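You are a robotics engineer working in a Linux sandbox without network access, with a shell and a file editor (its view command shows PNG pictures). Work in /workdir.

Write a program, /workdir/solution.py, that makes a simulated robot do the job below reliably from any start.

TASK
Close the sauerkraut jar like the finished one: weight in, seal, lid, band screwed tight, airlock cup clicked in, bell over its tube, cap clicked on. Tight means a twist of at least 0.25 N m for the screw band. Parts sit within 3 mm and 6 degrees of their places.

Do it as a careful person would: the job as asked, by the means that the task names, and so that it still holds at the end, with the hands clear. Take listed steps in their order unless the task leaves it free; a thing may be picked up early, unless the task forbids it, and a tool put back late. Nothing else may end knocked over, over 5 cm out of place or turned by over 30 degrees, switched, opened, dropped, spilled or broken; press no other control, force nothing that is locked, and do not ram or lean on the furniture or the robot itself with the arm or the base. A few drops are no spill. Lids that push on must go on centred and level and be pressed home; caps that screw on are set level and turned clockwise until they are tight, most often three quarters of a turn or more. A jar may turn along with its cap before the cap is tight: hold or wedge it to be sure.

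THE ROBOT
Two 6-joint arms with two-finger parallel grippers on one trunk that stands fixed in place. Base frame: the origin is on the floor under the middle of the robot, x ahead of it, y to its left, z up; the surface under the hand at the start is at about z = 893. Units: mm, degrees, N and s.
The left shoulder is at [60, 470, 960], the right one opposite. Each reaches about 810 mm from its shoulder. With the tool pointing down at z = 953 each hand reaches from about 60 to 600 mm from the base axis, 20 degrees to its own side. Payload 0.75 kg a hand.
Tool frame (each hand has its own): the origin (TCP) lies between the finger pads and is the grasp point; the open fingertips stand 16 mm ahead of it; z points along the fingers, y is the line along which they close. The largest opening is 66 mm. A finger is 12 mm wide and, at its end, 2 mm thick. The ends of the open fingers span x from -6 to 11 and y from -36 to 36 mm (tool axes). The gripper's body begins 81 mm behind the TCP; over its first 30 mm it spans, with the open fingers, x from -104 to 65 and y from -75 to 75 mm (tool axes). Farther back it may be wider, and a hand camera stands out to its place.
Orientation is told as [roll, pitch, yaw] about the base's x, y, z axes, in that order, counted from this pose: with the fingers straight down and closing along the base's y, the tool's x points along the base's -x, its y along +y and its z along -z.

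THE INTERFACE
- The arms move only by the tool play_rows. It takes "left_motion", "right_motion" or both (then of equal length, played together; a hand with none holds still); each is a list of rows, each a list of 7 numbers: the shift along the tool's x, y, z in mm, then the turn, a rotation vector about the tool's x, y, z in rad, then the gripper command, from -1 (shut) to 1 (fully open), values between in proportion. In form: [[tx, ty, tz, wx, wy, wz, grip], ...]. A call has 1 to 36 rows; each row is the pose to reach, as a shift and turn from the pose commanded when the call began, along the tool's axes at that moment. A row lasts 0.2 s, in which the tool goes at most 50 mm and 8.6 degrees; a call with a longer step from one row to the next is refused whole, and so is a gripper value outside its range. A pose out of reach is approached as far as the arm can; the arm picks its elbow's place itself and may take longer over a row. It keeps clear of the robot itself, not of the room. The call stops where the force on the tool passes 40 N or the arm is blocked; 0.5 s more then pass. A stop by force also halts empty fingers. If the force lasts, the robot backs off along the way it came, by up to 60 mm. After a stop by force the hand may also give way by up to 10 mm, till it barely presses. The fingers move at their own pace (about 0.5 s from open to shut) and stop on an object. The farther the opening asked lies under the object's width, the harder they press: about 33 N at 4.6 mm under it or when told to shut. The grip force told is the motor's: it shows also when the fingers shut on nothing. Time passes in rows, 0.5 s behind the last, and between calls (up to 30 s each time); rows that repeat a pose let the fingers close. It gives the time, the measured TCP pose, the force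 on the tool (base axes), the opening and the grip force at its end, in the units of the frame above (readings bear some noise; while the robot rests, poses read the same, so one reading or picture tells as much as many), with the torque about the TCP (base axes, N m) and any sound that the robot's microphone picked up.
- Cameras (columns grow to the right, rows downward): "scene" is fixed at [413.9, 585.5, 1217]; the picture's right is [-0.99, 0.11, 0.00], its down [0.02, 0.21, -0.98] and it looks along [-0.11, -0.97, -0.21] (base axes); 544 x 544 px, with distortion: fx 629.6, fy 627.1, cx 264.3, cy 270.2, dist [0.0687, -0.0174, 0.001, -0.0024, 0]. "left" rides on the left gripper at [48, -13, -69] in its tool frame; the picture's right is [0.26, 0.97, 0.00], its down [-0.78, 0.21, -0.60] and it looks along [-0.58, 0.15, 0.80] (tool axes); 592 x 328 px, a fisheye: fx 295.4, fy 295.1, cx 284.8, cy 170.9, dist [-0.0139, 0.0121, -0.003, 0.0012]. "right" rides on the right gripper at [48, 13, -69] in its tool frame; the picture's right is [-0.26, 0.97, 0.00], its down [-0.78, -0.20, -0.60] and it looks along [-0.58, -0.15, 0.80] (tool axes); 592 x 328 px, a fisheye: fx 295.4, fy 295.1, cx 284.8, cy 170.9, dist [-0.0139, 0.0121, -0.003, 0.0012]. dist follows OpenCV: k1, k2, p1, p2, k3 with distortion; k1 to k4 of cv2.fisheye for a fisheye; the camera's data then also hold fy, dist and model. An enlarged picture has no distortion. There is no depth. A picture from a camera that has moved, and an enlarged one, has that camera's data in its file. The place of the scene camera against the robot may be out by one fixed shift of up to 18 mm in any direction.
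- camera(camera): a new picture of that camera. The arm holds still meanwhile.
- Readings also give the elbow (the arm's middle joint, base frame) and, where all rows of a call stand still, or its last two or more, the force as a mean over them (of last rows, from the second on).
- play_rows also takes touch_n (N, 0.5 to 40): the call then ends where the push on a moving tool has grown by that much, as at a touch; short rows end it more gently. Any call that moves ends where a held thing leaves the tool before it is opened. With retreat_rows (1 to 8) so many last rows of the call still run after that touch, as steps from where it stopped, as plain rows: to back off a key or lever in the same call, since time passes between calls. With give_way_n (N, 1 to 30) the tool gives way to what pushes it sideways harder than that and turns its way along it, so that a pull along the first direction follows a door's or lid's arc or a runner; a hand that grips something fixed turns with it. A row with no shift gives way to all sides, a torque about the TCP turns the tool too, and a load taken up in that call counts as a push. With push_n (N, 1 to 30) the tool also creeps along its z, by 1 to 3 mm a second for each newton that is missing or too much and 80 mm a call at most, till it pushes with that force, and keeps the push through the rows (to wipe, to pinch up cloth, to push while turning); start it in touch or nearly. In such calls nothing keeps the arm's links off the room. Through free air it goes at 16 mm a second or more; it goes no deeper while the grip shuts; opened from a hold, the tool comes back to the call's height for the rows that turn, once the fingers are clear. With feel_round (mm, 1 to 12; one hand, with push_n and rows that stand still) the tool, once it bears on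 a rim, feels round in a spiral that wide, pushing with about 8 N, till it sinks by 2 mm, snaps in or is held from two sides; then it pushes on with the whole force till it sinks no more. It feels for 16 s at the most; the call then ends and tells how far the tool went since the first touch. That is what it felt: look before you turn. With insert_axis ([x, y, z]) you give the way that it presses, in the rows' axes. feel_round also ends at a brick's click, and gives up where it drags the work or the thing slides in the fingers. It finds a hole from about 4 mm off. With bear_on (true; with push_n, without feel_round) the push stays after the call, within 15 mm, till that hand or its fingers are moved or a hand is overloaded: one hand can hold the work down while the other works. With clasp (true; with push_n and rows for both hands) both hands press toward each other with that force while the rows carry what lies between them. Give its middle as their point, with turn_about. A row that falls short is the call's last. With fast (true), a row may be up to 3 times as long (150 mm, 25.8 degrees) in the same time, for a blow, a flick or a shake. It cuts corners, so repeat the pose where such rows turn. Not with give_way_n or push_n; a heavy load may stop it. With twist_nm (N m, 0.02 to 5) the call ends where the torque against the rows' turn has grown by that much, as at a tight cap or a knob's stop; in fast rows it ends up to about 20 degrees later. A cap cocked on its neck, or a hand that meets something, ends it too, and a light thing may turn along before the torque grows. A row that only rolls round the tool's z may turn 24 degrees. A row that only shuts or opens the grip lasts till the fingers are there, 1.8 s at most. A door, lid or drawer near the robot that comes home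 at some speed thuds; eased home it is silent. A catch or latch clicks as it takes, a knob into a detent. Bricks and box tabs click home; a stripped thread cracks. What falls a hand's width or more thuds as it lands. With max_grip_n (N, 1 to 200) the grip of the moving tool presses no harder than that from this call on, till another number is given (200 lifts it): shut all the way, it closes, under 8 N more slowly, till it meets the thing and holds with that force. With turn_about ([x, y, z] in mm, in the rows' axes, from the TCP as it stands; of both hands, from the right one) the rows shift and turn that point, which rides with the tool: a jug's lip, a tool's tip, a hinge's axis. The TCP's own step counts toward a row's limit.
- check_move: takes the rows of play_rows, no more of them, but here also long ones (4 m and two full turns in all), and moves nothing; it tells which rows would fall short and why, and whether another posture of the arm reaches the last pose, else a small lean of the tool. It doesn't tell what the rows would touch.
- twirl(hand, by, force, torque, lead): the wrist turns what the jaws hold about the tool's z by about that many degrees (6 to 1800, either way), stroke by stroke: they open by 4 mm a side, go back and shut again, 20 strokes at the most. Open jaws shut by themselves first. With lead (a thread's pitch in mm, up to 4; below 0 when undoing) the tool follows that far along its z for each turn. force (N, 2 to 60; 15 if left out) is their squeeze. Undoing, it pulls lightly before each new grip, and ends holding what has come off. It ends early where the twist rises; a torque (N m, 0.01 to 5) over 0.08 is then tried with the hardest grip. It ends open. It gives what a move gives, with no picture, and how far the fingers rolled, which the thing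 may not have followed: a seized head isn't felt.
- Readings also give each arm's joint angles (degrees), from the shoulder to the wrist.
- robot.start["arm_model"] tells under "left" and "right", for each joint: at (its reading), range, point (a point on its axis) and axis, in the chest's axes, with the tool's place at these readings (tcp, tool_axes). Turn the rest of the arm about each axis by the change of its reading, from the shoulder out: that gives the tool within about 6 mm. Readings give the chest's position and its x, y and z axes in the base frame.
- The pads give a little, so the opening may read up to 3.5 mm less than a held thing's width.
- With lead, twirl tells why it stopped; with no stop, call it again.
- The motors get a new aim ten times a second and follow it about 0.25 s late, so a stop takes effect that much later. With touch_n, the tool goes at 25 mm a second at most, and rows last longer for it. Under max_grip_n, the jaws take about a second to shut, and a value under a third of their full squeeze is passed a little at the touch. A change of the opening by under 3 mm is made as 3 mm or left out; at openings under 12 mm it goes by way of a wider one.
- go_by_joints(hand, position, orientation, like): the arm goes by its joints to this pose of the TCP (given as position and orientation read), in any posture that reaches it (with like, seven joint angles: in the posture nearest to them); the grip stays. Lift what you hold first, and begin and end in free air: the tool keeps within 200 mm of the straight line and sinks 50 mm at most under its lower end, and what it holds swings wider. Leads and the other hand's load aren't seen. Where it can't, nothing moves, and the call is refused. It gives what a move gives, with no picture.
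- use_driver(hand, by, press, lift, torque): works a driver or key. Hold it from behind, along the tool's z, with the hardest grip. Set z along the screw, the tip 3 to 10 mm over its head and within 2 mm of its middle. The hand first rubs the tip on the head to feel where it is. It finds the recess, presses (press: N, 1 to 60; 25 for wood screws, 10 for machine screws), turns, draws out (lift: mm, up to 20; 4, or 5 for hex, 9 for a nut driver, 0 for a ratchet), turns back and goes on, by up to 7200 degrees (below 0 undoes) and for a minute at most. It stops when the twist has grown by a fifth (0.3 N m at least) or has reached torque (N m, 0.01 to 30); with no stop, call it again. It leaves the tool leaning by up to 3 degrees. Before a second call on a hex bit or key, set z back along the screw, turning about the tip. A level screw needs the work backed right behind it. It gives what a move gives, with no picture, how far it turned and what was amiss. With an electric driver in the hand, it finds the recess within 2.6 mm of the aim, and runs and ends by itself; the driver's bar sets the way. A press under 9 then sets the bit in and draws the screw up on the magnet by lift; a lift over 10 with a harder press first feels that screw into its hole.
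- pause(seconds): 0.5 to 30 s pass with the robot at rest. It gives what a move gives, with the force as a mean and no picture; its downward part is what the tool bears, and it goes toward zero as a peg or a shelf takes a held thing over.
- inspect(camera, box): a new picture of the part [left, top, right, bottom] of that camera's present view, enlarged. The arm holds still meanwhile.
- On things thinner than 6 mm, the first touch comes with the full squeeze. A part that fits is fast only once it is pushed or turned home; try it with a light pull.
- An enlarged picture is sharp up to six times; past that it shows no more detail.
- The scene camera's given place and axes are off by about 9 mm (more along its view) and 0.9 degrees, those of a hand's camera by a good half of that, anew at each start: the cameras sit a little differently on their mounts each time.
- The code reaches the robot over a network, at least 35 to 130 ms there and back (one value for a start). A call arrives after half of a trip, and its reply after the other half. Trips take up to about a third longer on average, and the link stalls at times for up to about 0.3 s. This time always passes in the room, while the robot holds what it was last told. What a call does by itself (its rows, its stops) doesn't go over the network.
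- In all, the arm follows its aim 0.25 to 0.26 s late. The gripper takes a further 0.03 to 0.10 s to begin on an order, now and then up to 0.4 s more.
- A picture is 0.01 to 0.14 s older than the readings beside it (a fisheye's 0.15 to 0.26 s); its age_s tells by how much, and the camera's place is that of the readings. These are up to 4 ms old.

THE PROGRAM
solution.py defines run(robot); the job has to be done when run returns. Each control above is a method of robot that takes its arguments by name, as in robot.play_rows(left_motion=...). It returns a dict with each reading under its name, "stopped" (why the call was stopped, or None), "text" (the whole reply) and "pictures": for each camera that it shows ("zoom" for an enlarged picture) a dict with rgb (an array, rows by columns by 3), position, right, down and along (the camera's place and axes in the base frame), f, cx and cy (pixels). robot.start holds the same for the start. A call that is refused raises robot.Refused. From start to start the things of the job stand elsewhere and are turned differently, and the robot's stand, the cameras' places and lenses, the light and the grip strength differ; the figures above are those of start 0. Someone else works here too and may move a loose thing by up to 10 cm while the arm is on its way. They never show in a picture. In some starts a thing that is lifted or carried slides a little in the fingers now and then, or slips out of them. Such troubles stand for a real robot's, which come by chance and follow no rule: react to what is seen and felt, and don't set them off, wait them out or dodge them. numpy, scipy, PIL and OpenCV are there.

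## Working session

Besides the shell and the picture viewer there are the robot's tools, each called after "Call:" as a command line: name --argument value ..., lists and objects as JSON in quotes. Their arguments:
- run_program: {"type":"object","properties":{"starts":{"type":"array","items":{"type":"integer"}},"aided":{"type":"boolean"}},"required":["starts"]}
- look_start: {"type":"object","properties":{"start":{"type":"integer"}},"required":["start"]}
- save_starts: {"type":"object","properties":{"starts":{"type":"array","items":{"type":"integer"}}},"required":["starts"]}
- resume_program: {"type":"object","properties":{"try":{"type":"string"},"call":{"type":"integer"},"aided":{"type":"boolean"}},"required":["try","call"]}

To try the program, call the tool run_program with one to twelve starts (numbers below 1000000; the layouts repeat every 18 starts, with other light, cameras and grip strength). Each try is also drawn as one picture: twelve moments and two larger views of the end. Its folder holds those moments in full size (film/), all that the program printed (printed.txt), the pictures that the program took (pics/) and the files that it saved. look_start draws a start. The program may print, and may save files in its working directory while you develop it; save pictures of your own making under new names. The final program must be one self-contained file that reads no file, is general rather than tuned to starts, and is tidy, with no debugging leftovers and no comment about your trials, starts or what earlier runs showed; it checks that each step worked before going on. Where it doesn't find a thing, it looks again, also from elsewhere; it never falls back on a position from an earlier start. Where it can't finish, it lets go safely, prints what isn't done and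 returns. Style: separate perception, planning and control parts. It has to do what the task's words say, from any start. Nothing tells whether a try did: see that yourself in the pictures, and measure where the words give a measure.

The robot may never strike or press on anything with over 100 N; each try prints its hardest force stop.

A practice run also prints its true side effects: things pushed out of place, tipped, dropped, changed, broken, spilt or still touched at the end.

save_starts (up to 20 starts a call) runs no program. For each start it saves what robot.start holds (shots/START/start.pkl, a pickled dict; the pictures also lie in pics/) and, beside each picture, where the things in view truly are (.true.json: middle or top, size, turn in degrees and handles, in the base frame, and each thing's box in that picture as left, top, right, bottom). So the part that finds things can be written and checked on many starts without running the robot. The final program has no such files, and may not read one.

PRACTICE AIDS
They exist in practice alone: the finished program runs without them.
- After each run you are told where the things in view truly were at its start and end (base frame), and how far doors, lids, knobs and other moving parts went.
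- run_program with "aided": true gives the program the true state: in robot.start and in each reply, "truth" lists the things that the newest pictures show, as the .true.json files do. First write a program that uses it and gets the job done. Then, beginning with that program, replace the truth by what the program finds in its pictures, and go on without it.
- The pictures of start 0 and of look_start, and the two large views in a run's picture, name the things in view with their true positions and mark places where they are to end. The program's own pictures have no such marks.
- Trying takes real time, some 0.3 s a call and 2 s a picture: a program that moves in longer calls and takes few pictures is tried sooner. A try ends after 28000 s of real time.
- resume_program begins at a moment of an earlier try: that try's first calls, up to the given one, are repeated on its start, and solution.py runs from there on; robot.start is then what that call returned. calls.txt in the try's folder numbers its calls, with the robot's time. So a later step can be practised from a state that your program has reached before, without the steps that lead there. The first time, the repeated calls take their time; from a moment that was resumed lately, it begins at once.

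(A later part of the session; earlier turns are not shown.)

Call:
run_program --starts '[108,109,111,114,115,116]'

```text
start 108: the program ran to its end; ended at 775 s after 471 calls; force stops 0; side effects: none; picture: runs/048_start108/film.png
truly, at the start (base frame, mm): sauerkraut jar middle [480.0, -112.0, 955.0], turned 111.0 degrees; pickle weight middle [347.0, -34.0, 906.0], turned 177.0 degrees; jar seal middle [332.0, -145.0, 898.0], turned -82.0 degrees; airlock lid middle [413.0, -291.0, 904.0], turned 121.0 degrees; airlock bell middle [407.0, -53.0, 908.0], turned 25.0 degrees; screw band middle [455.0, 27.0, 902.0], turned 176.0 degrees; airlock cup middle [546.0, -32.0, 910.0], turned 84.0 degrees; dust cap middle [414.0, -195.0, 899.0], turned 171.0 degrees; waffle iron lid middle [470.0, -449.0, 982.0], turned to -0.0 degrees (shut 0.0, open 100.0); waffle iron dial middle [528.0, -363.0, 929.0], turned to 0.0 degrees (shut 0.0, open 90.0); finished kraut jar middle [620.0, -130.0, 992.0], turned -135.0 degrees; waffle iron middle [470.0, -466.0, 929.0], turned 180.0 degrees; airlock stand middle [532.0, 10.0, 903.0], turned 180.0 degrees; batter jug middle [634.0, -259.0, 943.0], turned 110.0 degrees
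truly, at the end (base frame, mm): sauerkraut jar middle [422.0, -120.0, 955.0], turned 106.0 degrees; pickle weight middle [421.0, -121.0, 996.0], turned 156.0 degrees; jar seal middle [422.0, -120.0, 1016.0], turned -94.0 degrees; airlock lid middle [423.0, -120.0, 1026.0], turned -122.0 degrees; airlock bell middle [424.0, -120.0, 1061.0], turned 85.0 degrees; screw band middle [422.0, -120.0, 1016.0], turned -155.0 degrees; airlock cup middle [423.0, -120.0, 1055.0], turned 170.0 degrees; dust cap middle [423.0, -120.0, 1084.0], turned -171.0 degrees; waffle iron lid middle [470.0, -449.0, 982.0], turned to -0.0 degrees (shut 0.0, open 100.0); waffle iron middle [470.0, -466.0, 929.0], turned 180.0 degrees; waffle iron dial middle [528.0, -363.0, 929.0], turned to 0.0 degrees (shut 0.0, open 90.0)
truly, parts that move: waffle iron lid turns from 0 (shut) to 100 (open) degrees: -0 at the start, -0 to -0 on the way, -0 at the end; waffle iron dial turns from 0 (shut) to 90 (open) degrees: 0 at the start, 0 to 0 on the way, 0 at the end; top baking drawer slides from 0 (shut) to 392 (open) mm: 0 at the start, 0 to 0 on the way, 0 at the end; vacuum pump knob slides from 0 (shut) to 26 (open) mm: -0 at the start, -0 to -0 on the way, -0 at the end; vacuum canister lid turns from 0 (shut) to 102 (open) degrees: -0 at the start, -0 to -0 on the way, -0 at the end; coffee mill crank turns from 0 (shut) to 360 (open) degrees: -0 at the start, -0 to -0 on the way, -0 at the end; vacuum release button slides from 0 (shut) to 3 (open) mm: -0 at the start, -0 to -0 on the way, -0 at the end; second baking drawer slides from 0 (shut) to 392 (open) mm: 0 at the start, 0 to 0 on the way, 0 at the end
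lid on: the lid is not where it was
The jar is closed.

start 109: the program ran to its end; ended at 841 s after 514 calls; force stops 0; side effects: none; picture: runs/048_start109/film.png
truly, at the start (base frame, mm): sauerkraut jar middle [412.0, -3.0, 955.0], turned 83.0 degrees; pickle weight middle [330.0, 132.0, 906.0], turned -16.0 degrees; jar seal middle [308.0, 40.0, 898.0], turned 1.0 degrees; airlock lid middle [342.0, -183.0, 904.0], turned -178.0 degrees; airlock bell middle [506.0, -183.0, 908.0], turned -15.0 degrees; screw band middle [438.0, 106.0, 902.0], turned 167.0 degrees; airlock cup middle [544.0, 17.0, 910.0], turned -14.0 degrees; dust cap middle [401.0, -82.0, 899.0], turned -171.0 degrees; waffle iron lid middle [470.0, -349.0, 982.0], turned to -0.0 degrees (shut 0.0, open 100.0); waffle iron dial middle [528.0, -263.0, 929.0], turned to 0.0 degrees (shut 0.0, open 90.0); waffle iron middle [470.0, -366.0, 929.0], turned 180.0 degrees; airlock stand middle [532.0, 110.0, 903.0], turned 180.0 degrees; finished kraut jar middle [620.0, -30.0, 992.0], turned -135.0 degrees; batter jug middle [634.0, -159.0, 943.0], turned 110.0 degrees
truly, at the end (base frame, mm): sauerkraut jar middle [369.0, 126.0, 955.0], turned 129.0 degrees; pickle weight middle [370.0, 127.0, 996.0], turned 45.0 degrees; jar seal middle [369.0, 126.0, 1016.0], turned -18.0 degrees; airlock lid middle [369.0, 125.0, 1026.0], turned -110.0 degrees; airlock bell middle [370.0, 125.0, 1061.0], turned 20.0 degrees; screw band middle [369.0, 126.0, 1016.0], turned 11.0 degrees; airlock cup middle [369.0, 125.0, 1055.0], turned 162.0 degrees; dust cap middle [369.0, 125.0, 1084.0], turned -169.0 degrees; waffle iron lid middle [470.0, -349.0, 982.0], turned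 to -0.0 degrees (shut 0.0, open 100.0); waffle iron middle [470.0, -366.0, 929.0], turned 180.0 degrees; waffle iron dial middle [528.0, -263.0, 929.0], turned to 0.0 degrees (shut 0.0, open 90.0)
truly, parts that move: waffle iron lid turns from 0 (shut) to 100 (open) degrees: -0 at the start, -0 to -0 on the way, -0 at the end; waffle iron dial turns from 0 (shut) to 90 (open) degrees: 0 at the start, 0 to 0 on the way, 0 at the end; top baking drawer slides from 0 (shut) to 392 (open) mm: 0 at the start, 0 to 0 on the way, 0 at the end; vacuum pump knob slides from 0 (shut) to 26 (open) mm: -0 at the start, -0 to -0 on the way, -0 at the end; vacuum canister lid turns from 0 (shut) to 102 (open) degrees: -0 at the start, -0 to -0 on the way, -0 at the end; vacuum release button slides from 0 (shut) to 3 (open) mm: -0 at the start, -0 to -0 on the way, -0 at the end; coffee mill crank turns from 0 (shut) to 360 (open) degrees: -0 at the start, -0 to -0 on the way, -0 at the end
seal on: the jar has been moved
The jar is closed.

start 111: the program ran to its end; ended at 749 s after 483 calls; force stops 0; side effects: none; picture: runs/048_start111/film.png
truly, at the start (base frame, mm): sauerkraut jar middle [422.0, 113.0, 955.0], turned -100.0 degrees; pickle weight middle [326.0, 250.0, 906.0], turned -129.0 degrees; jar seal middle [331.0, 138.0, 898.0], turned -113.0 degrees; airlock lid middle [383.0, -54.0, 904.0], turned -52.0 degrees; airlock bell middle [478.0, -59.0, 908.0], turned 94.0 degrees; screw band middle [441.0, 209.0, 902.0], turned -158.0 degrees; airlock cup middle [660.0, 183.0, 910.0], turned -98.0 degrees; dust cap middle [427.0, 27.0, 899.0], turned 156.0 degrees; waffle iron lid middle [470.0, -248.0, 982.0], turned to -0.0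 degrees (shut 0.0, open 100.0); airlock stand middle [532.0, 210.0, 903.0], turned -180.0 degrees; waffle iron middle [470.0, -265.0, 929.0], turned -180.0 degrees; finished kraut jar middle [620.0, 70.0, 992.0], turned -135.0 degrees; vacuum pump knob middle [700.0, -340.0, 1099.0], slid to -0.0 (shut 0.0, open 26.0); vacuum canister lid middle [700.0, -333.0, 1042.0], turned to -0.0 degrees (shut 0.0, open 102.0); waffle iron dial middle [528.0, -162.0, 929.0], turned to 0.0 degrees (shut 0.0, open 90.0)
truly, at the end (base frame, mm): sauerkraut jar middle [422.0, 116.0, 955.0], turned -107.0 degrees; pickle weight middle [421.0, 116.0, 996.0], turned -131.0 degrees; jar seal middle [422.0, 116.0, 1016.0], turned -144.0 degrees; airlock lid middle [421.0, 116.0, 1026.0], turned -45.0 degrees; airlock bell middle [421.0, 115.0, 1061.0], turned 71.0 degrees; screw band middle [422.0, 116.0, 1016.0], turned 18.0 degrees; airlock cup middle [421.0, 116.0, 1055.0], turned 123.0 degrees; dust cap middle [421.0, 116.0, 1084.0], turned 89.0 degrees; waffle iron lid middle [470.0, -248.0, 982.0], turned to -0.0 degrees (shut 0.0, open 100.0); waffle iron middle [470.0, -265.0, 929.0], turned -180.0 degrees; airlock stand middle [532.0, 210.0, 903.0], turned -180.0 degrees
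truly, parts that move: waffle iron lid turns from 0 (shut) to 100 (open) degrees: -0 at the start, -0 to -0 on the way, -0 at the end; vacuum pump knob slides from 0 (shut) to 26 (open) mm: -0 at the start, -0 to -0 on the way, -0 at the end; vacuum canister lid turns from 0 (shut) to 102 (open) degrees: -0 at the start, -0 to -0 on the way, -0 at the end; waffle iron dial turns from 0 (shut) to 90 (open) degrees: 0 at the start, 0 to 0 on the way, 0 at the end; top baking drawer slides from 0 (shut) to 392 (open) mm: 0 at the start, 0 to 0 on the way, 0 at the end; vacuum release button slides from 0 (shut) to 3 (open) mm: -0 at the start, -0 to -0 on the way, -0 at the end; coffee mill crank turns from 0 (shut) to 360 (open) degrees: -0 at the start, -0 to -0 on the way, -0 at the end; second baking drawer slides from 0 (shut) to 392 (open) mm: 0 at the start, 0 to 0 on the way, 0 at the end
seal on: the seal is not where it was
The jar is closed.

start 114: the program ran to its end; ended at 850 s after 512 calls; force stops 0; side effects: none; picture: runs/048_start114/film.png
truly, at the start (base frame, mm): sauerkraut jar middle [457.0, -93.0, 955.0], turned -146.0 degrees; pickle weight middle [366.0, -14.0, 906.0], turned -95.0 degrees; jar seal middle [487.0, -275.0, 898.0], turned -126.0 degrees; airlock lid middle [349.0, -204.0, 904.0], turned -128.0 degrees; airlock bell middle [384.0, -320.0, 908.0], turned 141.0 degrees; screw band middle [671.0, -5.0, 902.0], turned -95.0 degrees; airlock cup middle [439.0, 18.0, 910.0], turned -171.0 degrees; dust cap middle [503.0, -178.0, 899.0], turned -180.0 degrees; waffle iron lid middle [470.0, -449.0, 982.0], turned to -0.0 degrees (shut 0.0, open 100.0); waffle iron dial middle [528.0, -363.0, 929.0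], turned to 0.0 degrees (shut 0.0, open 90.0); waffle iron middle [470.0, -466.0, 929.0], turned 180.0 degrees; finished kraut jar middle [620.0, -130.0, 992.0], turned -135.0 degrees; batter jug middle [634.0, -259.0, 943.0], turned 110.0 degrees
truly, at the end (base frame, mm): sauerkraut jar middle [400.0, -100.0, 955.0], turned -145.0 degrees; pickle weight middle [401.0, -100.0, 996.0], turned -75.0 degrees; jar seal middle [400.0, -100.0, 1016.0], turned 9.0 degrees; airlock lid middle [400.0, -100.0, 1026.0], turned -108.0 degrees; airlock bell middle [400.0, -100.0, 1061.0], turned -119.0 degrees; screw band middle [400.0, -100.0, 1016.0], turned 53.0 degrees; airlock cup middle [400.0, -100.0, 1055.0], turned 57.0 degrees; dust cap middle [400.0, -100.0, 1084.0], turned 163.0 degrees; waffle iron lid middle [470.0, -449.0, 982.0], turned to -0.0 degrees (shut 0.0, open 100.0); waffle iron middle [470.0, -466.0, 929.0], turned 180.0 degrees; waffle iron dial middle [528.0, -363.0, 929.0], turned to 0.0 degrees (shut 0.0, open 90.0)
truly, parts that move: waffle iron lid turns from 0 (shut) to 100 (open) degrees: -0 at the start, -0 to -0 on the way, -0 at the end; waffle iron dial turns from 0 (shut) to 90 (open) degrees: 0 at the start, 0 to 0 on the way, 0 at the end; top baking drawer slides from 0 (shut) to 392 (open) mm: 0 at the start, 0 to 0 on the way, 0 at the end; vacuum pump knob slides from 0 (shut) to 26 (open) mm: -0 at the start, -0 to -0 on the way, -0 at the end; vacuum canister lid turns from 0 (shut) to 102 (open) degrees: -0 at the start, -0 to -0 on the way, -0 at the end; coffee mill crank turns from 0 (shut) to 360 (open) degrees: -0 at the start, -0 to -0 on the way, -0 at the end; vacuum release button slides from 0 (shut) to 3 (open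) mm: -0 at the start, -0 to -0 on the way, -0 at the end; second baking drawer slides from 0 (shut) to 392 (open) mm: 0 at the start, 0 to 0 on the way, 0 at the end
seal on: the right arm was stopped in row 5 (right hand): the held thing left the tool; the commanded pose is now the measured one
The jar is closed.

start 115: the program ran to its end; ended at 871 s after 512 calls; force stops 0; side effects: none; picture: runs/048_start115/film.png
truly, at the start (base frame, mm): sauerkraut jar middle [474.0, 109.0, 955.0], turned -125.0 degrees; pickle weight middle [647.0, 173.0, 906.0], turned 37.0 degrees; jar seal middle [366.0, 128.0, 898.0], turned 177.0 degrees; airlock lid middle [335.0, 11.0, 904.0], turned -176.0 degrees; airlock bell middle [319.0, 210.0, 908.0], turned 29.0 degrees; screw band middle [443.0, 210.0, 902.0], turned -95.0 degrees; airlock cup middle [535.0, 252.0, 910.0], turned -112.0 degrees; dust cap middle [426.0, 20.0, 899.0], turned -178.0 degrees; waffle iron lid middle [470.0, -248.0, 982.0], turned to -0.0 degrees (shut 0.0, open 100.0); airlock stand middle [532.0, 210.0, 903.0], turned 180.0 degrees; waffle iron middle [470.0, -265.0, 929.0], turned -180.0 degrees; finished kraut jar middle [620.0, 70.0, 992.0], turned -135.0 degrees; vacuum pump knob middle [700.0, -340.0, 1099.0], slid to -0.0 (shut 0.0, open 26.0); vacuum canister lid middle [700.0, -333.0, 1042.0], turned to -0.0 degrees (shut 0.0, open 102.0); waffle iron dial middle [528.0, -162.0, 929.0], turned to 0.0 degrees (shut 0.0, open 90.0)
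truly, at the end (base frame, mm): sauerkraut jar middle [447.0, 128.0, 955.0], turned -125.0 degrees; pickle weight middle [447.0, 127.0, 996.0], turned 32.0 degrees; jar seal middle [447.0, 128.0, 1016.0], turned -174.0 degrees; airlock lid middle [447.0, 128.0, 1026.0], turned -156.0 degrees; airlock bell middle [448.0, 127.0, 1061.0], turned 33.0 degrees; screw band middle [447.0, 128.0, 1016.0], turned 179.0 degrees; airlock cup middle [447.0, 128.0, 1055.0], turned 129.0 degrees; dust cap middle [447.0, 128.0, 1084.0], turned 129.0 degrees; waffle iron lid middle [470.0, -248.0, 982.0], turned to -0.0 degrees (shut 0.0, open 100.0); waffle iron middle [470.0, -265.0, 929.0], turned -180.0 degrees; airlock stand middle [532.0, 210.0, 903.0], turned 180.0 degrees
truly, parts that move: waffle iron lid turns from 0 (shut) to 100 (open) degrees: -0 at the start, -0 to -0 on the way, -0 at the end; vacuum pump knob slides from 0 (shut) to 26 (open) mm: -0 at the start, -0 to -0 on the way, -0 at the end; vacuum canister lid turns from 0 (shut) to 102 (open) degrees: -0 at the start, -0 to -0 on the way, -0 at the end; waffle iron dial turns from 0 (shut) to 90 (open) degrees: 0 at the start, 0 to 0 on the way, 0 at the end; top baking drawer slides from 0 (shut) to 392 (open) mm: 0 at the start, 0 to 0 on the way, 0 at the end; coffee mill crank turns from 0 (shut) to 360 (open) degrees: -0 at the start, -0 to -0 on the way, -0 at the end; vacuum release button slides from 0 (shut) to 3 (open) mm: -0 at the start, -0 to -0 on the way, -0 at the end; second baking drawer slides from 0 (shut) to 392 (open) mm: 0 at the start, 0 to 0 on the way, 0 at the end
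The jar is closed.

start 116: the program ran to its end; ended at 782 s after 466 calls; force stops 0; side effects: none; picture: runs/048_start116/film.png
truly, at the start (base frame, mm): sauerkraut jar middle [462.0, 98.0, 955.0], turned -111.0 degrees; pickle weight middle [331.0, 27.0, 906.0], turned 158.0 degrees; jar seal middle [444.0, -102.0, 898.0], turned -26.0 degrees; airlock lid middle [331.0, 162.0, 904.0], turned -12.0 degrees; airlock bell middle [348.0, 222.0, 908.0], turned -174.0 degrees; screw band middle [438.0, 212.0, 902.0], turned -171.0 degrees; airlock cup middle [599.0, 170.0, 910.0], turned -178.0 degrees; dust cap middle [681.0, 175.0, 899.0], turned -132.0 degrees; waffle iron lid middle [470.0, -248.0, 982.0], turned to -0.0 degrees (shut 0.0, open 100.0); waffle iron middle [470.0, -265.0, 929.0], turned -180.0 degrees; airlock stand middle [532.0, 210.0, 903.0], turned -180.0 degrees; finished kraut jar middle [620.0, 70.0, 992.0], turned -135.0 degrees; vacuum pump knob middle [700.0, -340.0, 1099.0], slid to -0.0 (shut 0.0, open 26.0); vacuum canister lid middle [700.0, -333.0, 1042.0], turned to -0.0 degrees (shut 0.0, open 102.0); waffle iron dial middle [528.0, -162.0, 929.0], turned to 0.0 degrees (shut 0.0, open 90.0)
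truly, at the end (base frame, mm): sauerkraut jar middle [404.0, 98.0, 955.0], turned -114.0 degrees; pickle weight middle [405.0, 96.0, 996.0], turned 170.0 degrees; jar seal middle [404.0, 98.0, 1016.0], turned 14.0 degrees; airlock lid middle [404.0, 98.0, 1026.0], turned 6.0 degrees; airlock bell middle [405.0, 98.0, 1061.0], turned 180.0 degrees; screw band middle [404.0, 98.0, 1016.0], turned -35.0 degrees; airlock cup middle [404.0, 98.0, 1055.0], turned 105.0 degrees; dust cap middle [404.0, 98.0, 1084.0], turned -154.0 degrees; waffle iron lid middle [470.0, -248.0, 982.0], turned to -0.0 degrees (shut 0.0, open 100.0); waffle iron middle [470.0, -265.0, 929.0], turned -180.0 degrees; waffle iron dial middle [528.0, -162.0, 929.0], turned to 0.0 degrees (shut 0.0, open 90.0); airlock stand middle [532.0, 210.0, 903.0], turned -180.0 degrees
truly, parts that move: waffle iron lid turns from 0 (shut) to 100 (open) degrees: -0 at the start, -0 to -0 on the way, -0 at the end; vacuum pump knob slides from 0 (shut) to 26 (open) mm: -0 at the start, -0 to -0 on the way, -0 at the end; vacuum canister lid turns from 0 (shut) to 102 (open) degrees: -0 at the start, -0 to -0 on the way, -0 at the end; waffle iron dial turns from 0 (shut) to 90 (open) degrees: 0 at the start, 0 to 0 on the way, 0 at the end; top baking drawer slides from 0 (shut) to 392 (open) mm: 0 at the start, 0 to 0 on the way, 0 at the end; vacuum release button slides from 0 (shut) to 3 (open) mm: -0 at the start, -0 to -0 on the way, -0 at the end; coffee mill crank turns from 0 (shut) to 360 (open) degrees: -0 at the start, -0 to -0 on the way, -0 at the end; second baking drawer slides from 0 (shut) to 392 (open) mm: 0 at the start, 0 to 0 on the way, 0 at the end
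The jar is closed.
```

View /workdir/runs/048_start114/film.png

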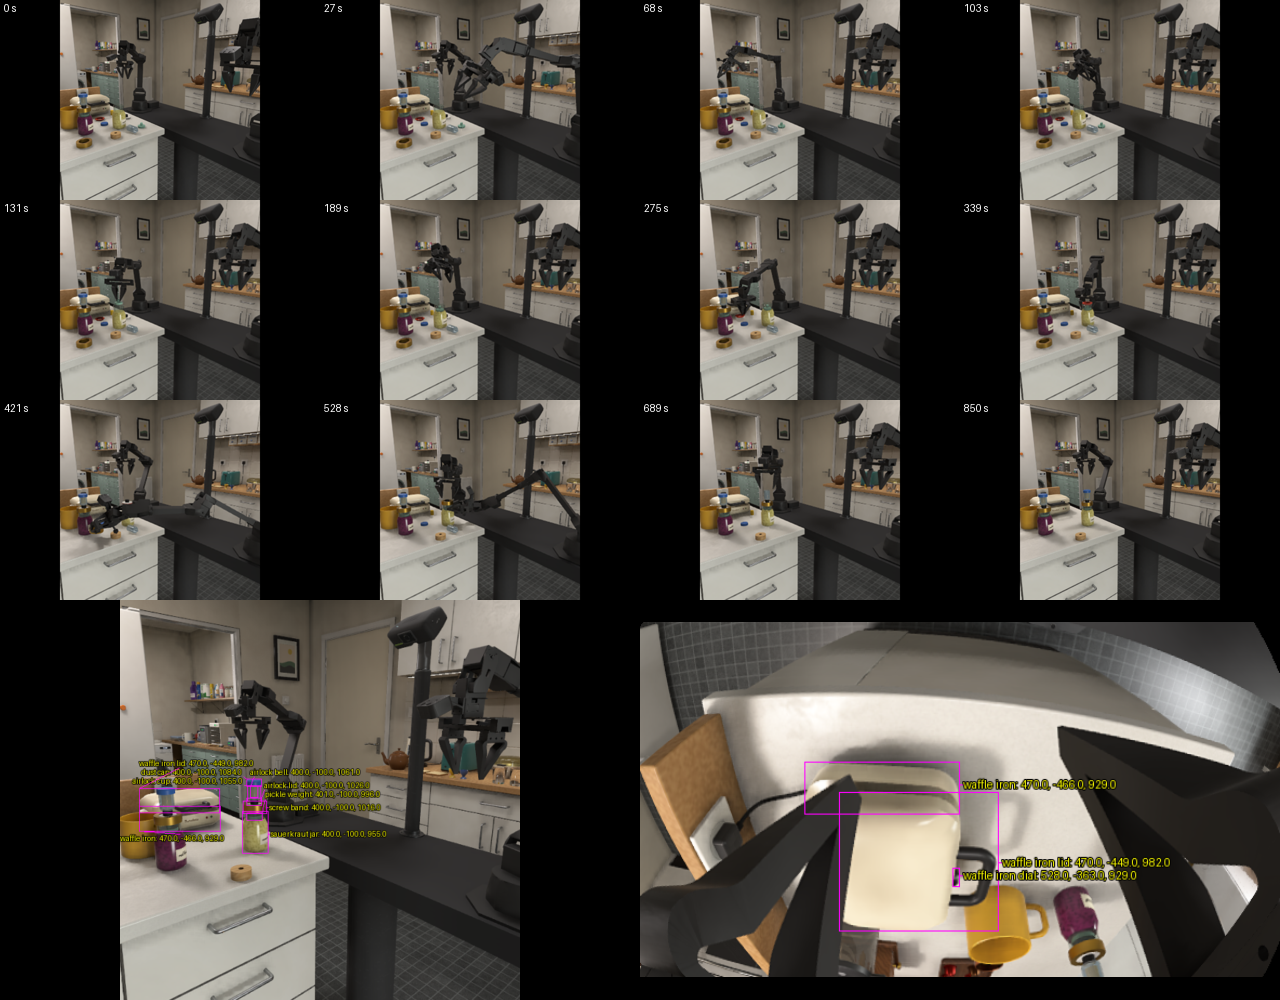

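```bash
cd /workdir && cat runs/048_start114/printed.txt; ls runs/048_start114; grep -n -i "left the tool" -B6 -A6 runs/048_start114/calls.txt | cut -c1-220 | head -60
```

```text
seal on: the right arm was stopped in row 5 (right hand): the held thing left the tool; the commanded pose is now the measured one
The jar is closed.
calls.txt
film
film.png
pics
printed.txt
solution.py
```

Call:
run_program --starts '[117,118,120,122,124,125]'

```text
start 117: the program ran to its end; ended at 798 s after 492 calls; force stops 0; side effects: none; picture: runs/049_start117/film.png
truly, at the start (base frame, mm): sauerkraut jar middle [468.0, 99.0, 955.0], turned -130.0 degrees; pickle weight middle [340.0, 225.0, 906.0], turned 132.0 degrees; jar seal middle [413.0, -94.0, 898.0], turned -167.0 degrees; airlock lid middle [361.0, 27.0, 904.0], turned 37.0 degrees; airlock bell middle [327.0, -95.0, 908.0], turned 168.0 degrees; screw band middle [434.0, 218.0, 902.0], turned 137.0 degrees; airlock cup middle [652.0, 174.0, 910.0], turned -31.0 degrees; dust cap middle [458.0, 9.0, 899.0], turned -173.0 degrees; waffle iron lid middle [470.0, -248.0, 982.0], turned to -0.0 degrees (shut 0.0, open 100.0); waffle iron middle [470.0, -265.0, 929.0], turned -180.0 degrees; waffle iron dial middle [528.0, -162.0, 929.0], turned to 0.0 degrees (shut 0.0, open 90.0); airlock stand middle [532.0, 210.0, 903.0], turned -180.0 degrees; finished kraut jar middle [620.0, 70.0, 992.0], turned -135.0 degrees; batter jug middle [634.0, -59.0, 943.0], turned 110.0 degrees
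truly, at the end (base frame, mm): sauerkraut jar middle [413.0, 100.0, 955.0], turned -137.0 degrees; pickle weight middle [414.0, 99.0, 996.0], turned 119.0 degrees; airlock lid middle [413.0, 99.0, 1026.0], turned -16.0 degrees; airlock bell middle [413.0, 98.0, 1061.0], turned -170.0 degrees; screw band middle [413.0, 100.0, 1016.0], turned -77.0 degrees; airlock cup middle [413.0, 99.0, 1055.0], turned 126.0 degrees; dust cap middle [413.0, 99.0, 1084.0], turned 132.0 degrees; waffle iron lid middle [470.0, -248.0, 982.0], turned to -0.0 degrees (shut 0.0, open 100.0); waffle iron middle [470.0, -265.0, 929.0], turned -180.0 degrees; airlock stand middle [532.0, 210.0, 903.0], turned -180.0 degrees; waffle iron dial middle [528.0, -162.0, 929.0], turned to 0.0 degrees (shut 0.0, open 90.0)
truly, parts that move: waffle iron lid turns from 0 (shut) to 100 (open) degrees: -0 at the start, -0 to -0 on the way, -0 at the end; waffle iron dial turns from 0 (shut) to 90 (open) degrees: 0 at the start, 0 to 0 on the way, 0 at the end; top baking drawer slides from 0 (shut) to 392 (open) mm: 0 at the start, 0 to 0 on the way, 0 at the end; vacuum pump knob slides from 0 (shut) to 26 (open) mm: -0 at the start, -0 to -0 on the way, -0 at the end; vacuum canister lid turns from 0 (shut) to 102 (open) degrees: -0 at the start, -0 to -0 on the way, -0 at the end; vacuum release button slides from 0 (shut) to 3 (open) mm: -0 at the start, -0 to -0 on the way, -0 at the end; coffee mill crank turns from 0 (shut) to 360 (open) degrees: -0 at the start, -0 to -0 on the way, -0 at the end
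The jar is closed.

start 118: the program ran to its end; ended at 761 s after 464 calls; force stops 0; side effects: none; picture: runs/049_start118/film.png
truly, at the start (base frame, mm): sauerkraut jar middle [380.0, 34.0, 955.0], turned -81.0 degrees; pickle weight middle [312.0, 118.0, 906.0], turned -121.0 degrees; jar seal middle [496.0, -176.0, 898.0], turned 155.0 degrees; airlock lid middle [617.0, 68.0, 904.0], turned -172.0 degrees; airlock bell middle [333.0, -102.0, 908.0], turned -73.0 degrees; screw band middle [497.0, -29.0, 902.0], turned 111.0 degrees; airlock cup middle [400.0, 126.0, 910.0], turned 97.0 degrees; dust cap middle [594.0, 140.0, 899.0], turned 171.0 degrees; waffle iron lid middle [470.0, -348.0, 982.0], turned to -0.0 degrees (shut 0.0, open 100.0); waffle iron dial middle [528.0, -262.0, 929.0], turned to 0.0 degrees (shut 0.0, open 90.0); waffle iron middle [470.0, -365.0, 929.0], turned -180.0 degrees; airlock stand middle [532.0, 110.0, 903.0], turned -180.0 degrees; finished kraut jar middle [620.0, -30.0, 992.0], turned -135.0 degrees; batter jug middle [634.0, -159.0, 943.0], turned 110.0 degrees
truly, at the end (base frame, mm): sauerkraut jar middle [343.0, 48.0, 955.0], turned -74.0 degrees; pickle weight middle [344.0, 49.0, 996.0], turned -113.0 degrees; jar seal middle [343.0, 48.0, 1016.0], turned -102.0 degrees; airlock lid middle [344.0, 49.0, 1026.0], turned 171.0 degrees; airlock bell middle [343.0, 48.0, 1061.0], turned -94.0 degrees; screw band middle [343.0, 48.0, 1016.0], turned -57.0 degrees; airlock cup middle [344.0, 49.0, 1055.0], turned 83.0 degrees; dust cap middle [344.0, 49.0, 1084.0], turned 115.0 degrees; waffle iron lid middle [470.0, -348.0, 982.0], turned to -0.0 degrees (shut 0.0, open 100.0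); waffle iron middle [470.0, -365.0, 929.0], turned -180.0 degrees; waffle iron dial middle [528.0, -262.0, 929.0], turned to 0.0 degrees (shut 0.0, open 90.0)
truly, parts that move: waffle iron lid turns from 0 (shut) to 100 (open) degrees: -0 at the start, -0 to -0 on the way, -0 at the end; waffle iron dial turns from 0 (shut) to 90 (open) degrees: 0 at the start, 0 to 0 on the way, 0 at the end; top baking drawer slides from 0 (shut) to 392 (open) mm: 0 at the start, 0 to 0 on the way, 0 at the end; vacuum pump knob slides from 0 (shut) to 26 (open) mm: -0 at the start, -0 to -0 on the way, -0 at the end; vacuum canister lid turns from 0 (shut) to 102 (open) degrees: -0 at the start, -0 to -0 on the way, -0 at the end; vacuum release button slides from 0 (shut) to 3 (open) mm: -0 at the start, -0 to -0 on the way, -0 at the end; coffee mill crank turns from 0 (shut) to 360 (open) degrees: -0 at the start, -0 to -0 on the way, -0 at the end
The jar is closed.

start 120: the program ran to its end; ended at 765 s after 465 calls; force stops 0; side effects: none; picture: runs/049_start120/film.png
truly, at the start (base frame, mm): sauerkraut jar middle [446.0, 12.0, 955.0], turned 82.0 degrees; pickle weight middle [355.0, 102.0, 906.0], turned -177.0 degrees; jar seal middle [348.0, -53.0, 898.0], turned 174.0 degrees; airlock lid middle [461.0, -153.0, 904.0], turned -159.0 degrees; airlock bell middle [363.0, -187.0, 908.0], turned 40.0 degrees; screw band middle [450.0, 129.0, 902.0], turned 78.0 degrees; airlock cup middle [535.0, 35.0, 910.0], turned -5.0 degrees; dust cap middle [458.0, -70.0, 899.0], turned 149.0 degrees; waffle iron lid middle [470.0, -349.0, 982.0], turned to -0.0 degrees (shut 0.0, open 100.0); waffle iron dial middle [528.0, -263.0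, 929.0], turned to 0.0 degrees (shut 0.0, open 90.0); waffle iron middle [470.0, -366.0, 929.0], turned 180.0 degrees; airlock stand middle [532.0, 110.0, 903.0], turned 180.0 degrees; finished kraut jar middle [620.0, -30.0, 992.0], turned -135.0 degrees; batter jug middle [634.0, -159.0, 943.0], turned 110.0 degrees
truly, at the end (base frame, mm): sauerkraut jar middle [370.0, 75.0, 955.0], turned 78.0 degrees; pickle weight middle [369.0, 74.0, 996.0], turned -158.0 degrees; jar seal middle [370.0, 75.0, 1016.0], turned -172.0 degrees; airlock lid middle [370.0, 74.0, 1026.0], turned -84.0 degrees; airlock bell middle [370.0, 75.0, 1061.0], turned 99.0 degrees; screw band middle [370.0, 75.0, 1016.0], turned -90.0 degrees; airlock cup middle [370.0, 74.0, 1055.0], turned -162.0 degrees; dust cap middle [370.0, 74.0, 1084.0], turned -168.0 degrees; waffle iron lid middle [470.0, -349.0, 982.0], turned to -0.0 degrees (shut 0.0, open 100.0); waffle iron middle [470.0, -366.0, 929.0], turned 180.0 degrees; waffle iron dial middle [528.0, -263.0, 929.0], turned to 0.0 degrees (shut 0.0, open 90.0)
truly, parts that move: waffle iron lid turns from 0 (shut) to 100 (open) degrees: -0 at the start, -0 to -0 on the way, -0 at the end; waffle iron dial turns from 0 (shut) to 90 (open) degrees: 0 at the start, 0 to 0 on the way, 0 at the end; top baking drawer slides from 0 (shut) to 392 (open) mm: 0 at the start, 0 to 0 on the way, 0 at the end; vacuum pump knob slides from 0 (shut) to 26 (open) mm: -0 at the start, -0 to -0 on the way, -0 at the end; vacuum canister lid turns from 0 (shut) to 102 (open) degrees: -0 at the start, -0 to -0 on the way, -0 at the end; coffee mill crank turns from 0 (shut) to 360 (open) degrees: -0 at the start, -0 to -0 on the way, -0 at the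 end; vacuum release button slides from 0 (shut) to 3 (open) mm: -0 at the start, -0 to -0 on the way, -0 at the end; second baking drawer slides from 0 (shut) to 392 (open) mm: 0 at the start, 0 to 0 on the way, 0 at the end
The jar is closed.

start 122: the program ran to its end; ended at 794 s after 491 calls; force stops 0; side effects: none; picture: runs/049_start122/film.png
truly, at the start (base frame, mm): sauerkraut jar middle [420.0, 82.0, 955.0], turned 88.0 degrees; pickle weight middle [339.0, -7.0, 906.0], turned 37.0 degrees; jar seal middle [311.0, 150.0, 898.0], turned -153.0 degrees; airlock lid middle [449.0, -68.0, 904.0], turned -100.0 degrees; airlock bell middle [307.0, -105.0, 908.0], turned 6.0 degrees; screw band middle [410.0, 207.0, 902.0], turned 129.0 degrees; airlock cup middle [514.0, 79.0, 910.0], turned 133.0 degrees; dust cap middle [434.0, 8.0, 899.0], turned 177.0 degrees; waffle iron lid middle [470.0, -248.0, 982.0], turned to -0.0 degrees (shut 0.0, open 100.0); waffle iron dial middle [528.0, -162.0, 929.0], turned to 0.0 degrees (shut 0.0, open 90.0); waffle iron middle [470.0, -265.0, 929.0], turned -180.0 degrees; airlock stand middle [532.0, 210.0, 903.0], turned -180.0 degrees; finished kraut jar middle [620.0, 70.0, 992.0], turned -135.0 degrees; batter jug middle [634.0, -59.0, 943.0], turned 110.0 degrees
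truly, at the end (base frame, mm): sauerkraut jar middle [409.0, 96.0, 955.0], turned 89.0 degrees; pickle weight middle [409.0, 94.0, 996.0], turned 1.0 degrees; jar seal middle [409.0, 96.0, 1016.0], turned -146.0 degrees; airlock lid middle [409.0, 96.0, 1026.0], turned -122.0 degrees; airlock bell middle [411.0, 94.0, 1061.0], turned 29.0 degrees; screw band middle [409.0, 96.0, 1016.0], turned -99.0 degrees; airlock cup middle [409.0, 96.0, 1055.0], turned 105.0 degrees; dust cap middle [409.0, 96.0, 1084.0], turned 108.0 degrees; waffle iron lid middle [470.0, -248.0, 982.0], turned to -0.0 degrees (shut 0.0, open 100.0); waffle iron middle [470.0, -265.0, 929.0], turned -180.0 degrees; airlock stand middle [532.0, 210.0, 903.0], turned -180.0 degrees
truly, parts that move: waffle iron lid turns from 0 (shut) to 100 (open) degrees: -0 at the start, -0 to -0 on the way, -0 at the end; waffle iron dial turns from 0 (shut) to 90 (open) degrees: 0 at the start, 0 to 0 on the way, 0 at the end; top baking drawer slides from 0 (shut) to 392 (open) mm: 0 at the start, 0 to 0 on the way, 0 at the end; vacuum pump knob slides from 0 (shut) to 26 (open) mm: -0 at the start, -0 to -0 on the way, -0 at the end; vacuum canister lid turns from 0 (shut) to 102 (open) degrees: -0 at the start, -0 to -0 on the way, -0 at the end; coffee mill crank turns from 0 (shut) to 360 (open) degrees: -0 at the start, -0 to -0 on the way, -0 at the end; vacuum release button slides from 0 (shut) to 3 (open) mm: -0 at the start, -0 to -0 on the way, -0 at the end
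The jar is closed.

start 124: the program ran to its end; ended at 862 s after 524 calls; force stops 0; side effects: none; picture: runs/049_start124/film.png
truly, at the start (base frame, mm): sauerkraut jar middle [450.0, 5.0, 955.0], turned -135.0 degrees; pickle weight middle [344.0, -33.0, 906.0], turned 85.0 degrees; jar seal middle [358.0, -101.0, 898.0], turned 177.0 degrees; airlock lid middle [477.0, -196.0, 904.0], turned -69.0 degrees; airlock bell middle [393.0, -167.0, 908.0], turned -29.0 degrees; screw band middle [430.0, 129.0, 902.0], turned 180.0 degrees; airlock cup middle [640.0, 147.0, 910.0], turned 88.0 degrees; dust cap middle [478.0, -85.0, 899.0], turned -171.0 degrees; waffle iron lid middle [470.0, -348.0, 982.0], turned to -0.0 degrees (shut 0.0, open 100.0); airlock stand middle [532.0, 110.0, 903.0], turned -180.0 degrees; waffle iron dial middle [528.0, -262.0, 929.0], turned to 0.0 degrees (shut 0.0, open 90.0); waffle iron middle [470.0, -365.0, 929.0], turned -180.0 degrees; finished kraut jar middle [620.0, -30.0, 992.0], turned -135.0 degrees; batter jug middle [634.0, -159.0, 943.0], turned 110.0 degrees
truly, at the end (base frame, mm): sauerkraut jar middle [351.0, -64.0, 955.0], turned -145.0 degrees; pickle weight middle [352.0, -65.0, 996.0], turned 55.0 degrees; jar seal middle [351.0, -65.0, 1016.0], turned -174.0 degrees; airlock lid middle [351.0, -64.0, 1026.0], turned 75.0 degrees; airlock bell middle [352.0, -64.0, 1061.0], turned -14.0 degrees; screw band middle [351.0, -64.0, 1016.0], turned -22.0 degrees; airlock cup middle [351.0, -64.0, 1055.0], turned 102.0 degrees; dust cap middle [351.0, -64.0, 1084.0], turned 173.0 degrees; waffle iron lid middle [470.0, -348.0, 982.0], turned to -0.0 degrees (shut 0.0,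 open 100.0); waffle iron middle [470.0, -365.0, 929.0], turned -180.0 degrees; waffle iron dial middle [528.0, -262.0, 929.0], turned to 0.0 degrees (shut 0.0, open 90.0)
truly, parts that move: waffle iron lid turns from 0 (shut) to 100 (open) degrees: -0 at the start, -0 to -0 on the way, -0 at the end; waffle iron dial turns from 0 (shut) to 90 (open) degrees: 0 at the start, 0 to 0 on the way, 0 at the end; top baking drawer slides from 0 (shut) to 392 (open) mm: 0 at the start, 0 to 0 on the way, 0 at the end; vacuum pump knob slides from 0 (shut) to 26 (open) mm: -0 at the start, -0 to -0 on the way, -0 at the end; vacuum canister lid turns from 0 (shut) to 102 (open) degrees: -0 at the start, -0 to -0 on the way, -0 at the end; coffee mill crank turns from 0 (shut) to 360 (open) degrees: -0 at the start, -0 to -0 on the way, -0 at the end; vacuum release button slides from 0 (shut) to 3 (open) mm: -0 at the start, -0 to -0 on the way, -0 at the end; second baking drawer slides from 0 (shut) to 392 (open) mm: 0 at the start, 0 to 0 on the way, 0 at the end
band screwed tight: the band is not where it was
cap clicked on: the cap did not go straight down
The jar is closed.

start 125: the program ran to its end; ended at 866 s after 515 calls; force stops 0; side effects: none; picture: runs/049_start125/film.png
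truly, at the start (base frame, mm): sauerkraut jar middle [427.0, 35.0, 955.0], turned 99.0 degrees; pickle weight middle [504.0, -157.0, 906.0], turned 23.0 degrees; jar seal middle [334.0, -1.0, 898.0], turned -134.0 degrees; airlock lid middle [359.0, -136.0, 904.0], turned 136.0 degrees; airlock bell middle [439.0, -238.0, 908.0], turned -47.0 degrees; screw band middle [671.0, 75.0, 902.0], turned -92.0 degrees; airlock cup middle [404.0, 146.0, 910.0], turned 93.0 degrees; dust cap middle [490.0, -61.0, 899.0], turned -171.0 degrees; waffle iron lid middle [470.0, -349.0, 982.0], turned to -0.0 degrees (shut 0.0, open 100.0); airlock stand middle [532.0, 110.0, 903.0], turned 180.0 degrees; waffle iron middle [470.0, -366.0, 929.0], turned 180.0 degrees; finished kraut jar middle [620.0, -30.0, 992.0], turned -135.0 degrees; batter jug middle [634.0, -159.0, 943.0], turned 110.0 degrees
truly, at the end (base frame, mm): sauerkraut jar middle [359.0, 71.0, 955.0], turned 96.0 degrees; pickle weight middle [360.0, 72.0, 996.0], turned 103.0 degrees; airlock lid middle [359.0, 72.0, 1026.0], turned -167.0 degrees; airlock bell middle [359.0, 72.0, 1061.0], turned 25.0 degrees; screw band middle [359.0, 71.0, 1016.0], turned 51.0 degrees; airlock cup middle [359.0, 72.0, 1055.0], turned 174.0 degrees; dust cap middle [359.0, 72.0, 1084.0], turned -123.0 degrees; waffle iron lid middle [470.0, -349.0, 982.0], turned to -0.0 degrees (shut 0.0, open 100.0); waffle iron middle [470.0, -366.0, 929.0], turned 180.0 degrees
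truly, parts that move: waffle iron lid turns from 0 (shut) to 100 (open) degrees: -0 at the start, -0 to -0 on the way, -0 at the end; top baking drawer slides from 0 (shut) to 392 (open) mm: 0 at the start, 0 to 0 on the way, 0 at the end; waffle iron dial turns from 0 (shut) to 90 (open) degrees: 0 at the start, 0 to 0 on the way, 0 at the end; vacuum pump knob slides from 0 (shut) to 26 (open) mm: -0 at the start, -0 to -0 on the way, -0 at the end; vacuum canister lid turns from 0 (shut) to 102 (open) degrees: -0 at the start, -0 to -0 on the way, -0 at the end; coffee mill crank turns from 0 (shut) to 360 (open) degrees: -0 at the start, -0 to -0 on the way, -0 at the end; vacuum release button slides from 0 (shut) to 3 (open) mm: -0 at the start, -0 to -0 on the way, -0 at the end; second baking drawer slides from 0 (shut) to 392 (open) mm: 0 at the start, 0 to 0 on the way, 0 at the end
seal on: the seal is not where it was
cup clicked in: the cup slipped out of the fingers
The jar is closed.
```

View /workdir/runs/049_start125/film.png

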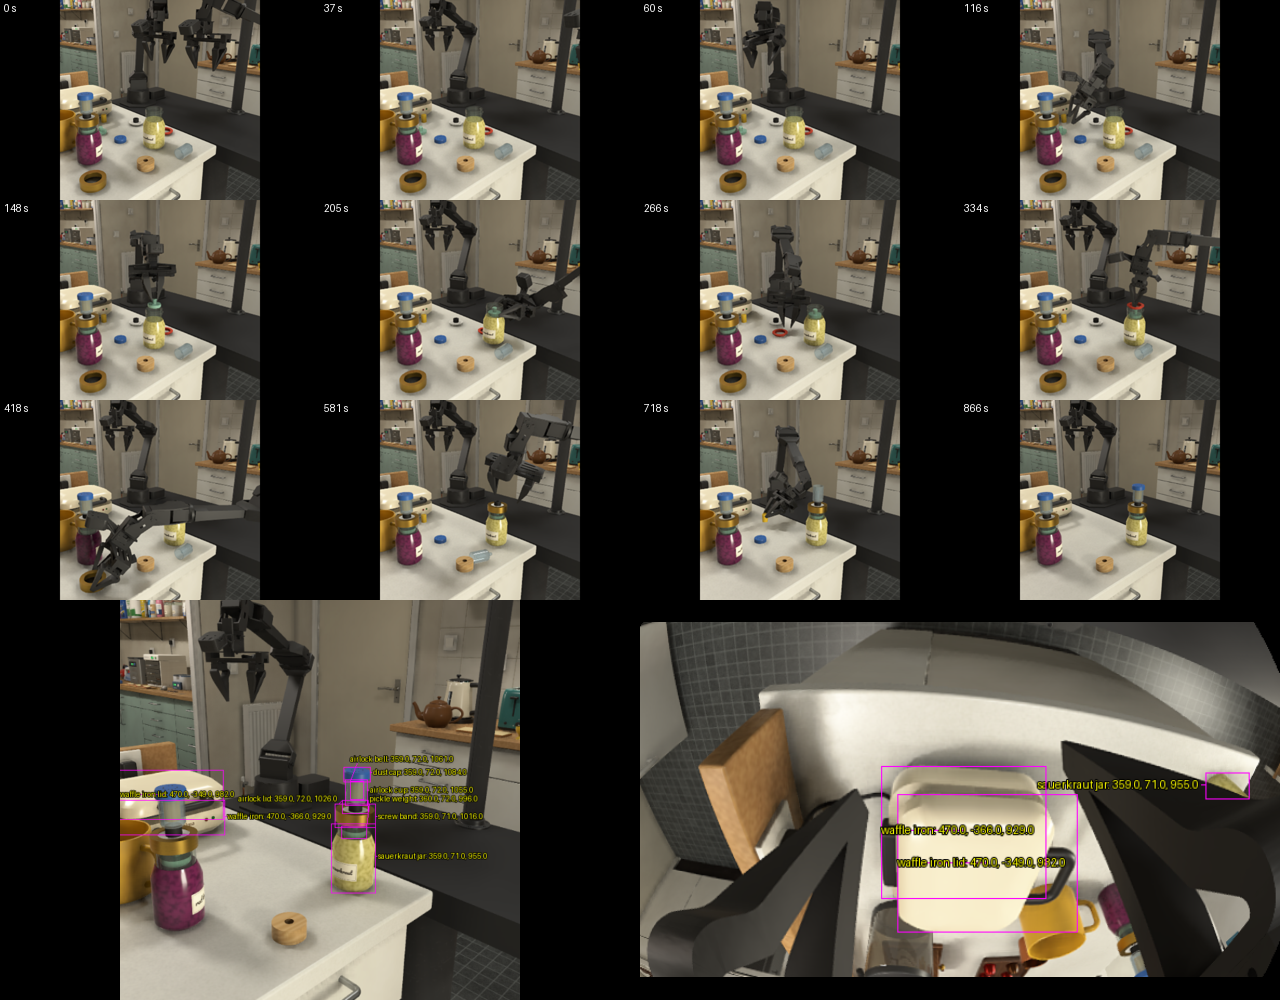

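```bash
cd /workdir && sed -n 1,140p src/b_models.py
```

```text
# ================================================================ what the things look like

SHAPES = {
    "weight": [Shape([(0, 0), (17.7, 0), (20.5, 3), (20.5, 10), (6, 10), (7.5, 24), (6, 26), (0, 26)], "mint")],
    "seal": [Shape([(18.35, 0), (19.5, 0), (21.5, 3), (21.5, 7), (27, 7), (27, 9.5), (18.35, 9.5)], "red")],
    "lid": [Shape([(5.25, 0), (15, 0), (17.5, 3), (17.5, 5), (27, 5), (27, 8), (10.9, 8), (10.9, 22), (6.7, 22),
                   (5.25, 20.5)], ["white"] * 6 + ["black"] * 4)],
    "band": [Shape([(29.2, 0), (31.1, 0), (31.1, 19), (21, 19), (21, 17), (29.2, 17)], "gold")],
    "cup": [Shape([(0, 0), (3.3, 0), (5, 4), (5, 15.1), (14.8, 15.1), (17, 19), (17, 65), (14.8, 65), (14.8, 19), (5, 19),
                   (5, 52.5), (0, 52.5)], "ice", clear=True)],
    "bell": [Shape([(0, 0), (10.45, 0), (10.45, 28), (9, 31), (0, 31)], "yellow")],
    "cap": [Shape([(0, 0), (19.9, 0), (19.9, 9.8), (18.8, 12), (0, 12)], "blue")],
    "stand": [Shape([(6, 0), (24, 0), (24, 21), (6, 21)], "wood")],
    "jar": [Shape([(0, 0), (31, 0), (34.7, 4), (34.7, 70.5), (27.2, 91), (0, 91)], "kraut"),
            Shape([(22.25, 91), (27, 91), (27, 125), (22.25, 125)], "glass", clear=True)],
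}

# The height of each part's foot over the table in the closed jar.
SEATS = {"weight": 91.0, "seal": 118.0, "lid": 122.5, "band": 113.5, "cup": 129.3, "bell": 153.0, "cap": 185.0}
# The same for parts that are set on but not yet screwed or pressed home.
RESTS = {**SEATS, "seal": 123.0, "band": 119.0, "cup": 130.3, "cap": 186.0}
# The weight is let go this far over its seat, where the fingers still have room to open in the jar's neck.
DROPS = {"weight": 6.0}
# Parts that fit so closely that they may have to be pushed down.
SNUG = ("seal", "lid")
# How far aside (mm) and askew (degrees) a part that is set on may appear and still be in its place.
SEAT_PLAY = {"weight": (6, 10), "seal": (4.5, 12), "lid": (4.5, 12), "band": (4.5, 7), "cup": (4.5, 7), "bell": (8, 14),
             "cap": (4.5, 7)}
# Through the cup's wall the bell has no colour.
SUNK_BELL = [Shape(SHAPES["bell"][0].corners, "glass")]
SHAPES["finished jar"] = [Shape(SHAPES["jar"][0].corners, "purple"), SHAPES["jar"][1]] + [
    SHAPES[name][0].raised(SEATS[name]) for name in ("lid", "band", "cup", "cap")]

# hue range (degrees), saturation range, value range
COLOURS = {
    "red": ((-14, 16), (0.45, 1), (0.08, 1)),
    "mint": ((115, 175), (0.14, 0.6), (0.12, 1)),
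    "blue": ((205, 232), (0.45, 1), (0.12, 1)),
    "yellow": ((36, 58), (0.55, 1), (0.25, 1)),
    "gold": ((28, 54), (0.5, 1), (0.08, 1)),
    "wood": ((18, 40), (0.33, 0.7), (0.2, 1)),
    "kraut": ((48, 75), (0.25, 0.8), (0.15, 1)),
    "purple": ((305, 345), (0.4, 1), (0.05, 1)),
    "ice": ((170, 230), (0.07, 0.4), (0.25, 1)),
    "black": (None, (0, 0.5), (0, 0.27)),
    "white": (None, (0, 0.2), (0.4, 1)),
    "glass": (None, (0, 1), (0, 1)),
    "table": (None, (0, 0.2), (0.42, 1)),
    "coloured": (None, (0.36, 1), (0.2, 1)),
}

# The patch of colour that gives each thing away: colour, height of its middle, radius.
PATCHES = {"weight": ("mint", 12, 21), "seal": ("red", 7, 28), "cap": ("blue", 9, 21), "band": ("gold", 13, 33),
           "bell": ("yellow", 17, 13), "lid": ("black", 16, 12), "stand": ("wood", 14, 26), "jar": ("kraut", 55, 38),
           "cup": ("ice", 17, 22), "finished jar": ("purple", 45, 36)}

# One finger in the tool's frame, y counted outward from its pad.
FINGER_OUTLINE = np.array([(13.7, 14.2, -12), (7.9, 1.05, 17.4), (8.0, 0, 16), (-1.65, -0.1, 15.8), (-12.7, 3, -15)])
FINGER_BLOCK = np.array([(8.2, 0, 16), (-1.8, 0, 16), (8.2, 2, 16), (-1.8, 2, 16), (25, 6, -52), (-31, 6, -52),
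                         (30, 27, -45), (-35, 27, -45), (30, 27, -80), (-35, 27, -80), (30, 7, -80), (-35, 7, -80)])
FINGERTIPS = np.array([3.2, 0.0, 16.0])
PAD = np.array([3.0, 0.0, 12.0])
FULL_OPENING = 66.0


def both_fingers(points, opening):
    """Finger points on either side of the tool."""
    return [(points + (0, opening / 2, 0)) * (1, side, 1) for side in (1, -1)]


def box_points(x, y, z, spacing=16):
    """Points on the faces of a box."""
    sides = [np.linspace(low, high, int(np.ceil((high - low) / spacing)) + 1) for low, high in (x, y, z)]
    grid = np.stack(np.meshgrid(*sides), -1).reshape(-1, 3)
    return grid[np.any((grid == grid.min(0)) | (grid == grid.max(0)), axis=1)]


# The gripper behind its fingers: rail, camera, bracket and motor.
HAND_POINTS = np.concatenate([
    box_points((-27, 29), (-75, 75), (-111, -81)), box_points((36, 66), (-27, 27), (-95, -66)),
    box_points((-104, -30), (-24, 24), (-125, -95)), box_points((-118, -60), (-24, 24), (-145, -108), 24),
    box_points((-35, 35), (-35, 35), (-230, -111), 24)])
FINGER_POINTS = np.concatenate([
    box_points((-1.8 - 0.38 * d, 8.2 + 0.24 * d), (0.1 * d, 1.5 + 0.44 * min(d, 58)), (16 - d, 16 - d), 12)
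    for d in (0, 6, 13, 21, 30, 40, 52, 65, 80)])

# The waffle iron, from the middle of its handle with x to the front: body, dial and handle.
HANDLE_HEIGHT = 88.0
HANDLE_LINE = np.array([(0, y) for y in range(-38, 39, 2)] + [(x, y) for x in range(-34, -7, 2) for y in (-46, 46)]
                       + [(-2.5, -43.5), (-2.5, 43.5)])
WAFFLE_IRON = [box_points(*sides, 500) for sides in (
    ((-230, -40), (-108, 108), (0, 108)), ((-40, -24), (-72, -44), (22, 50)), ((-7, 7), (-52, 52), (81, 95)),
    ((-40, 0), (-52, -40), (81, 95)), ((-40, 0), (40, 52), (81, 95)))]
```

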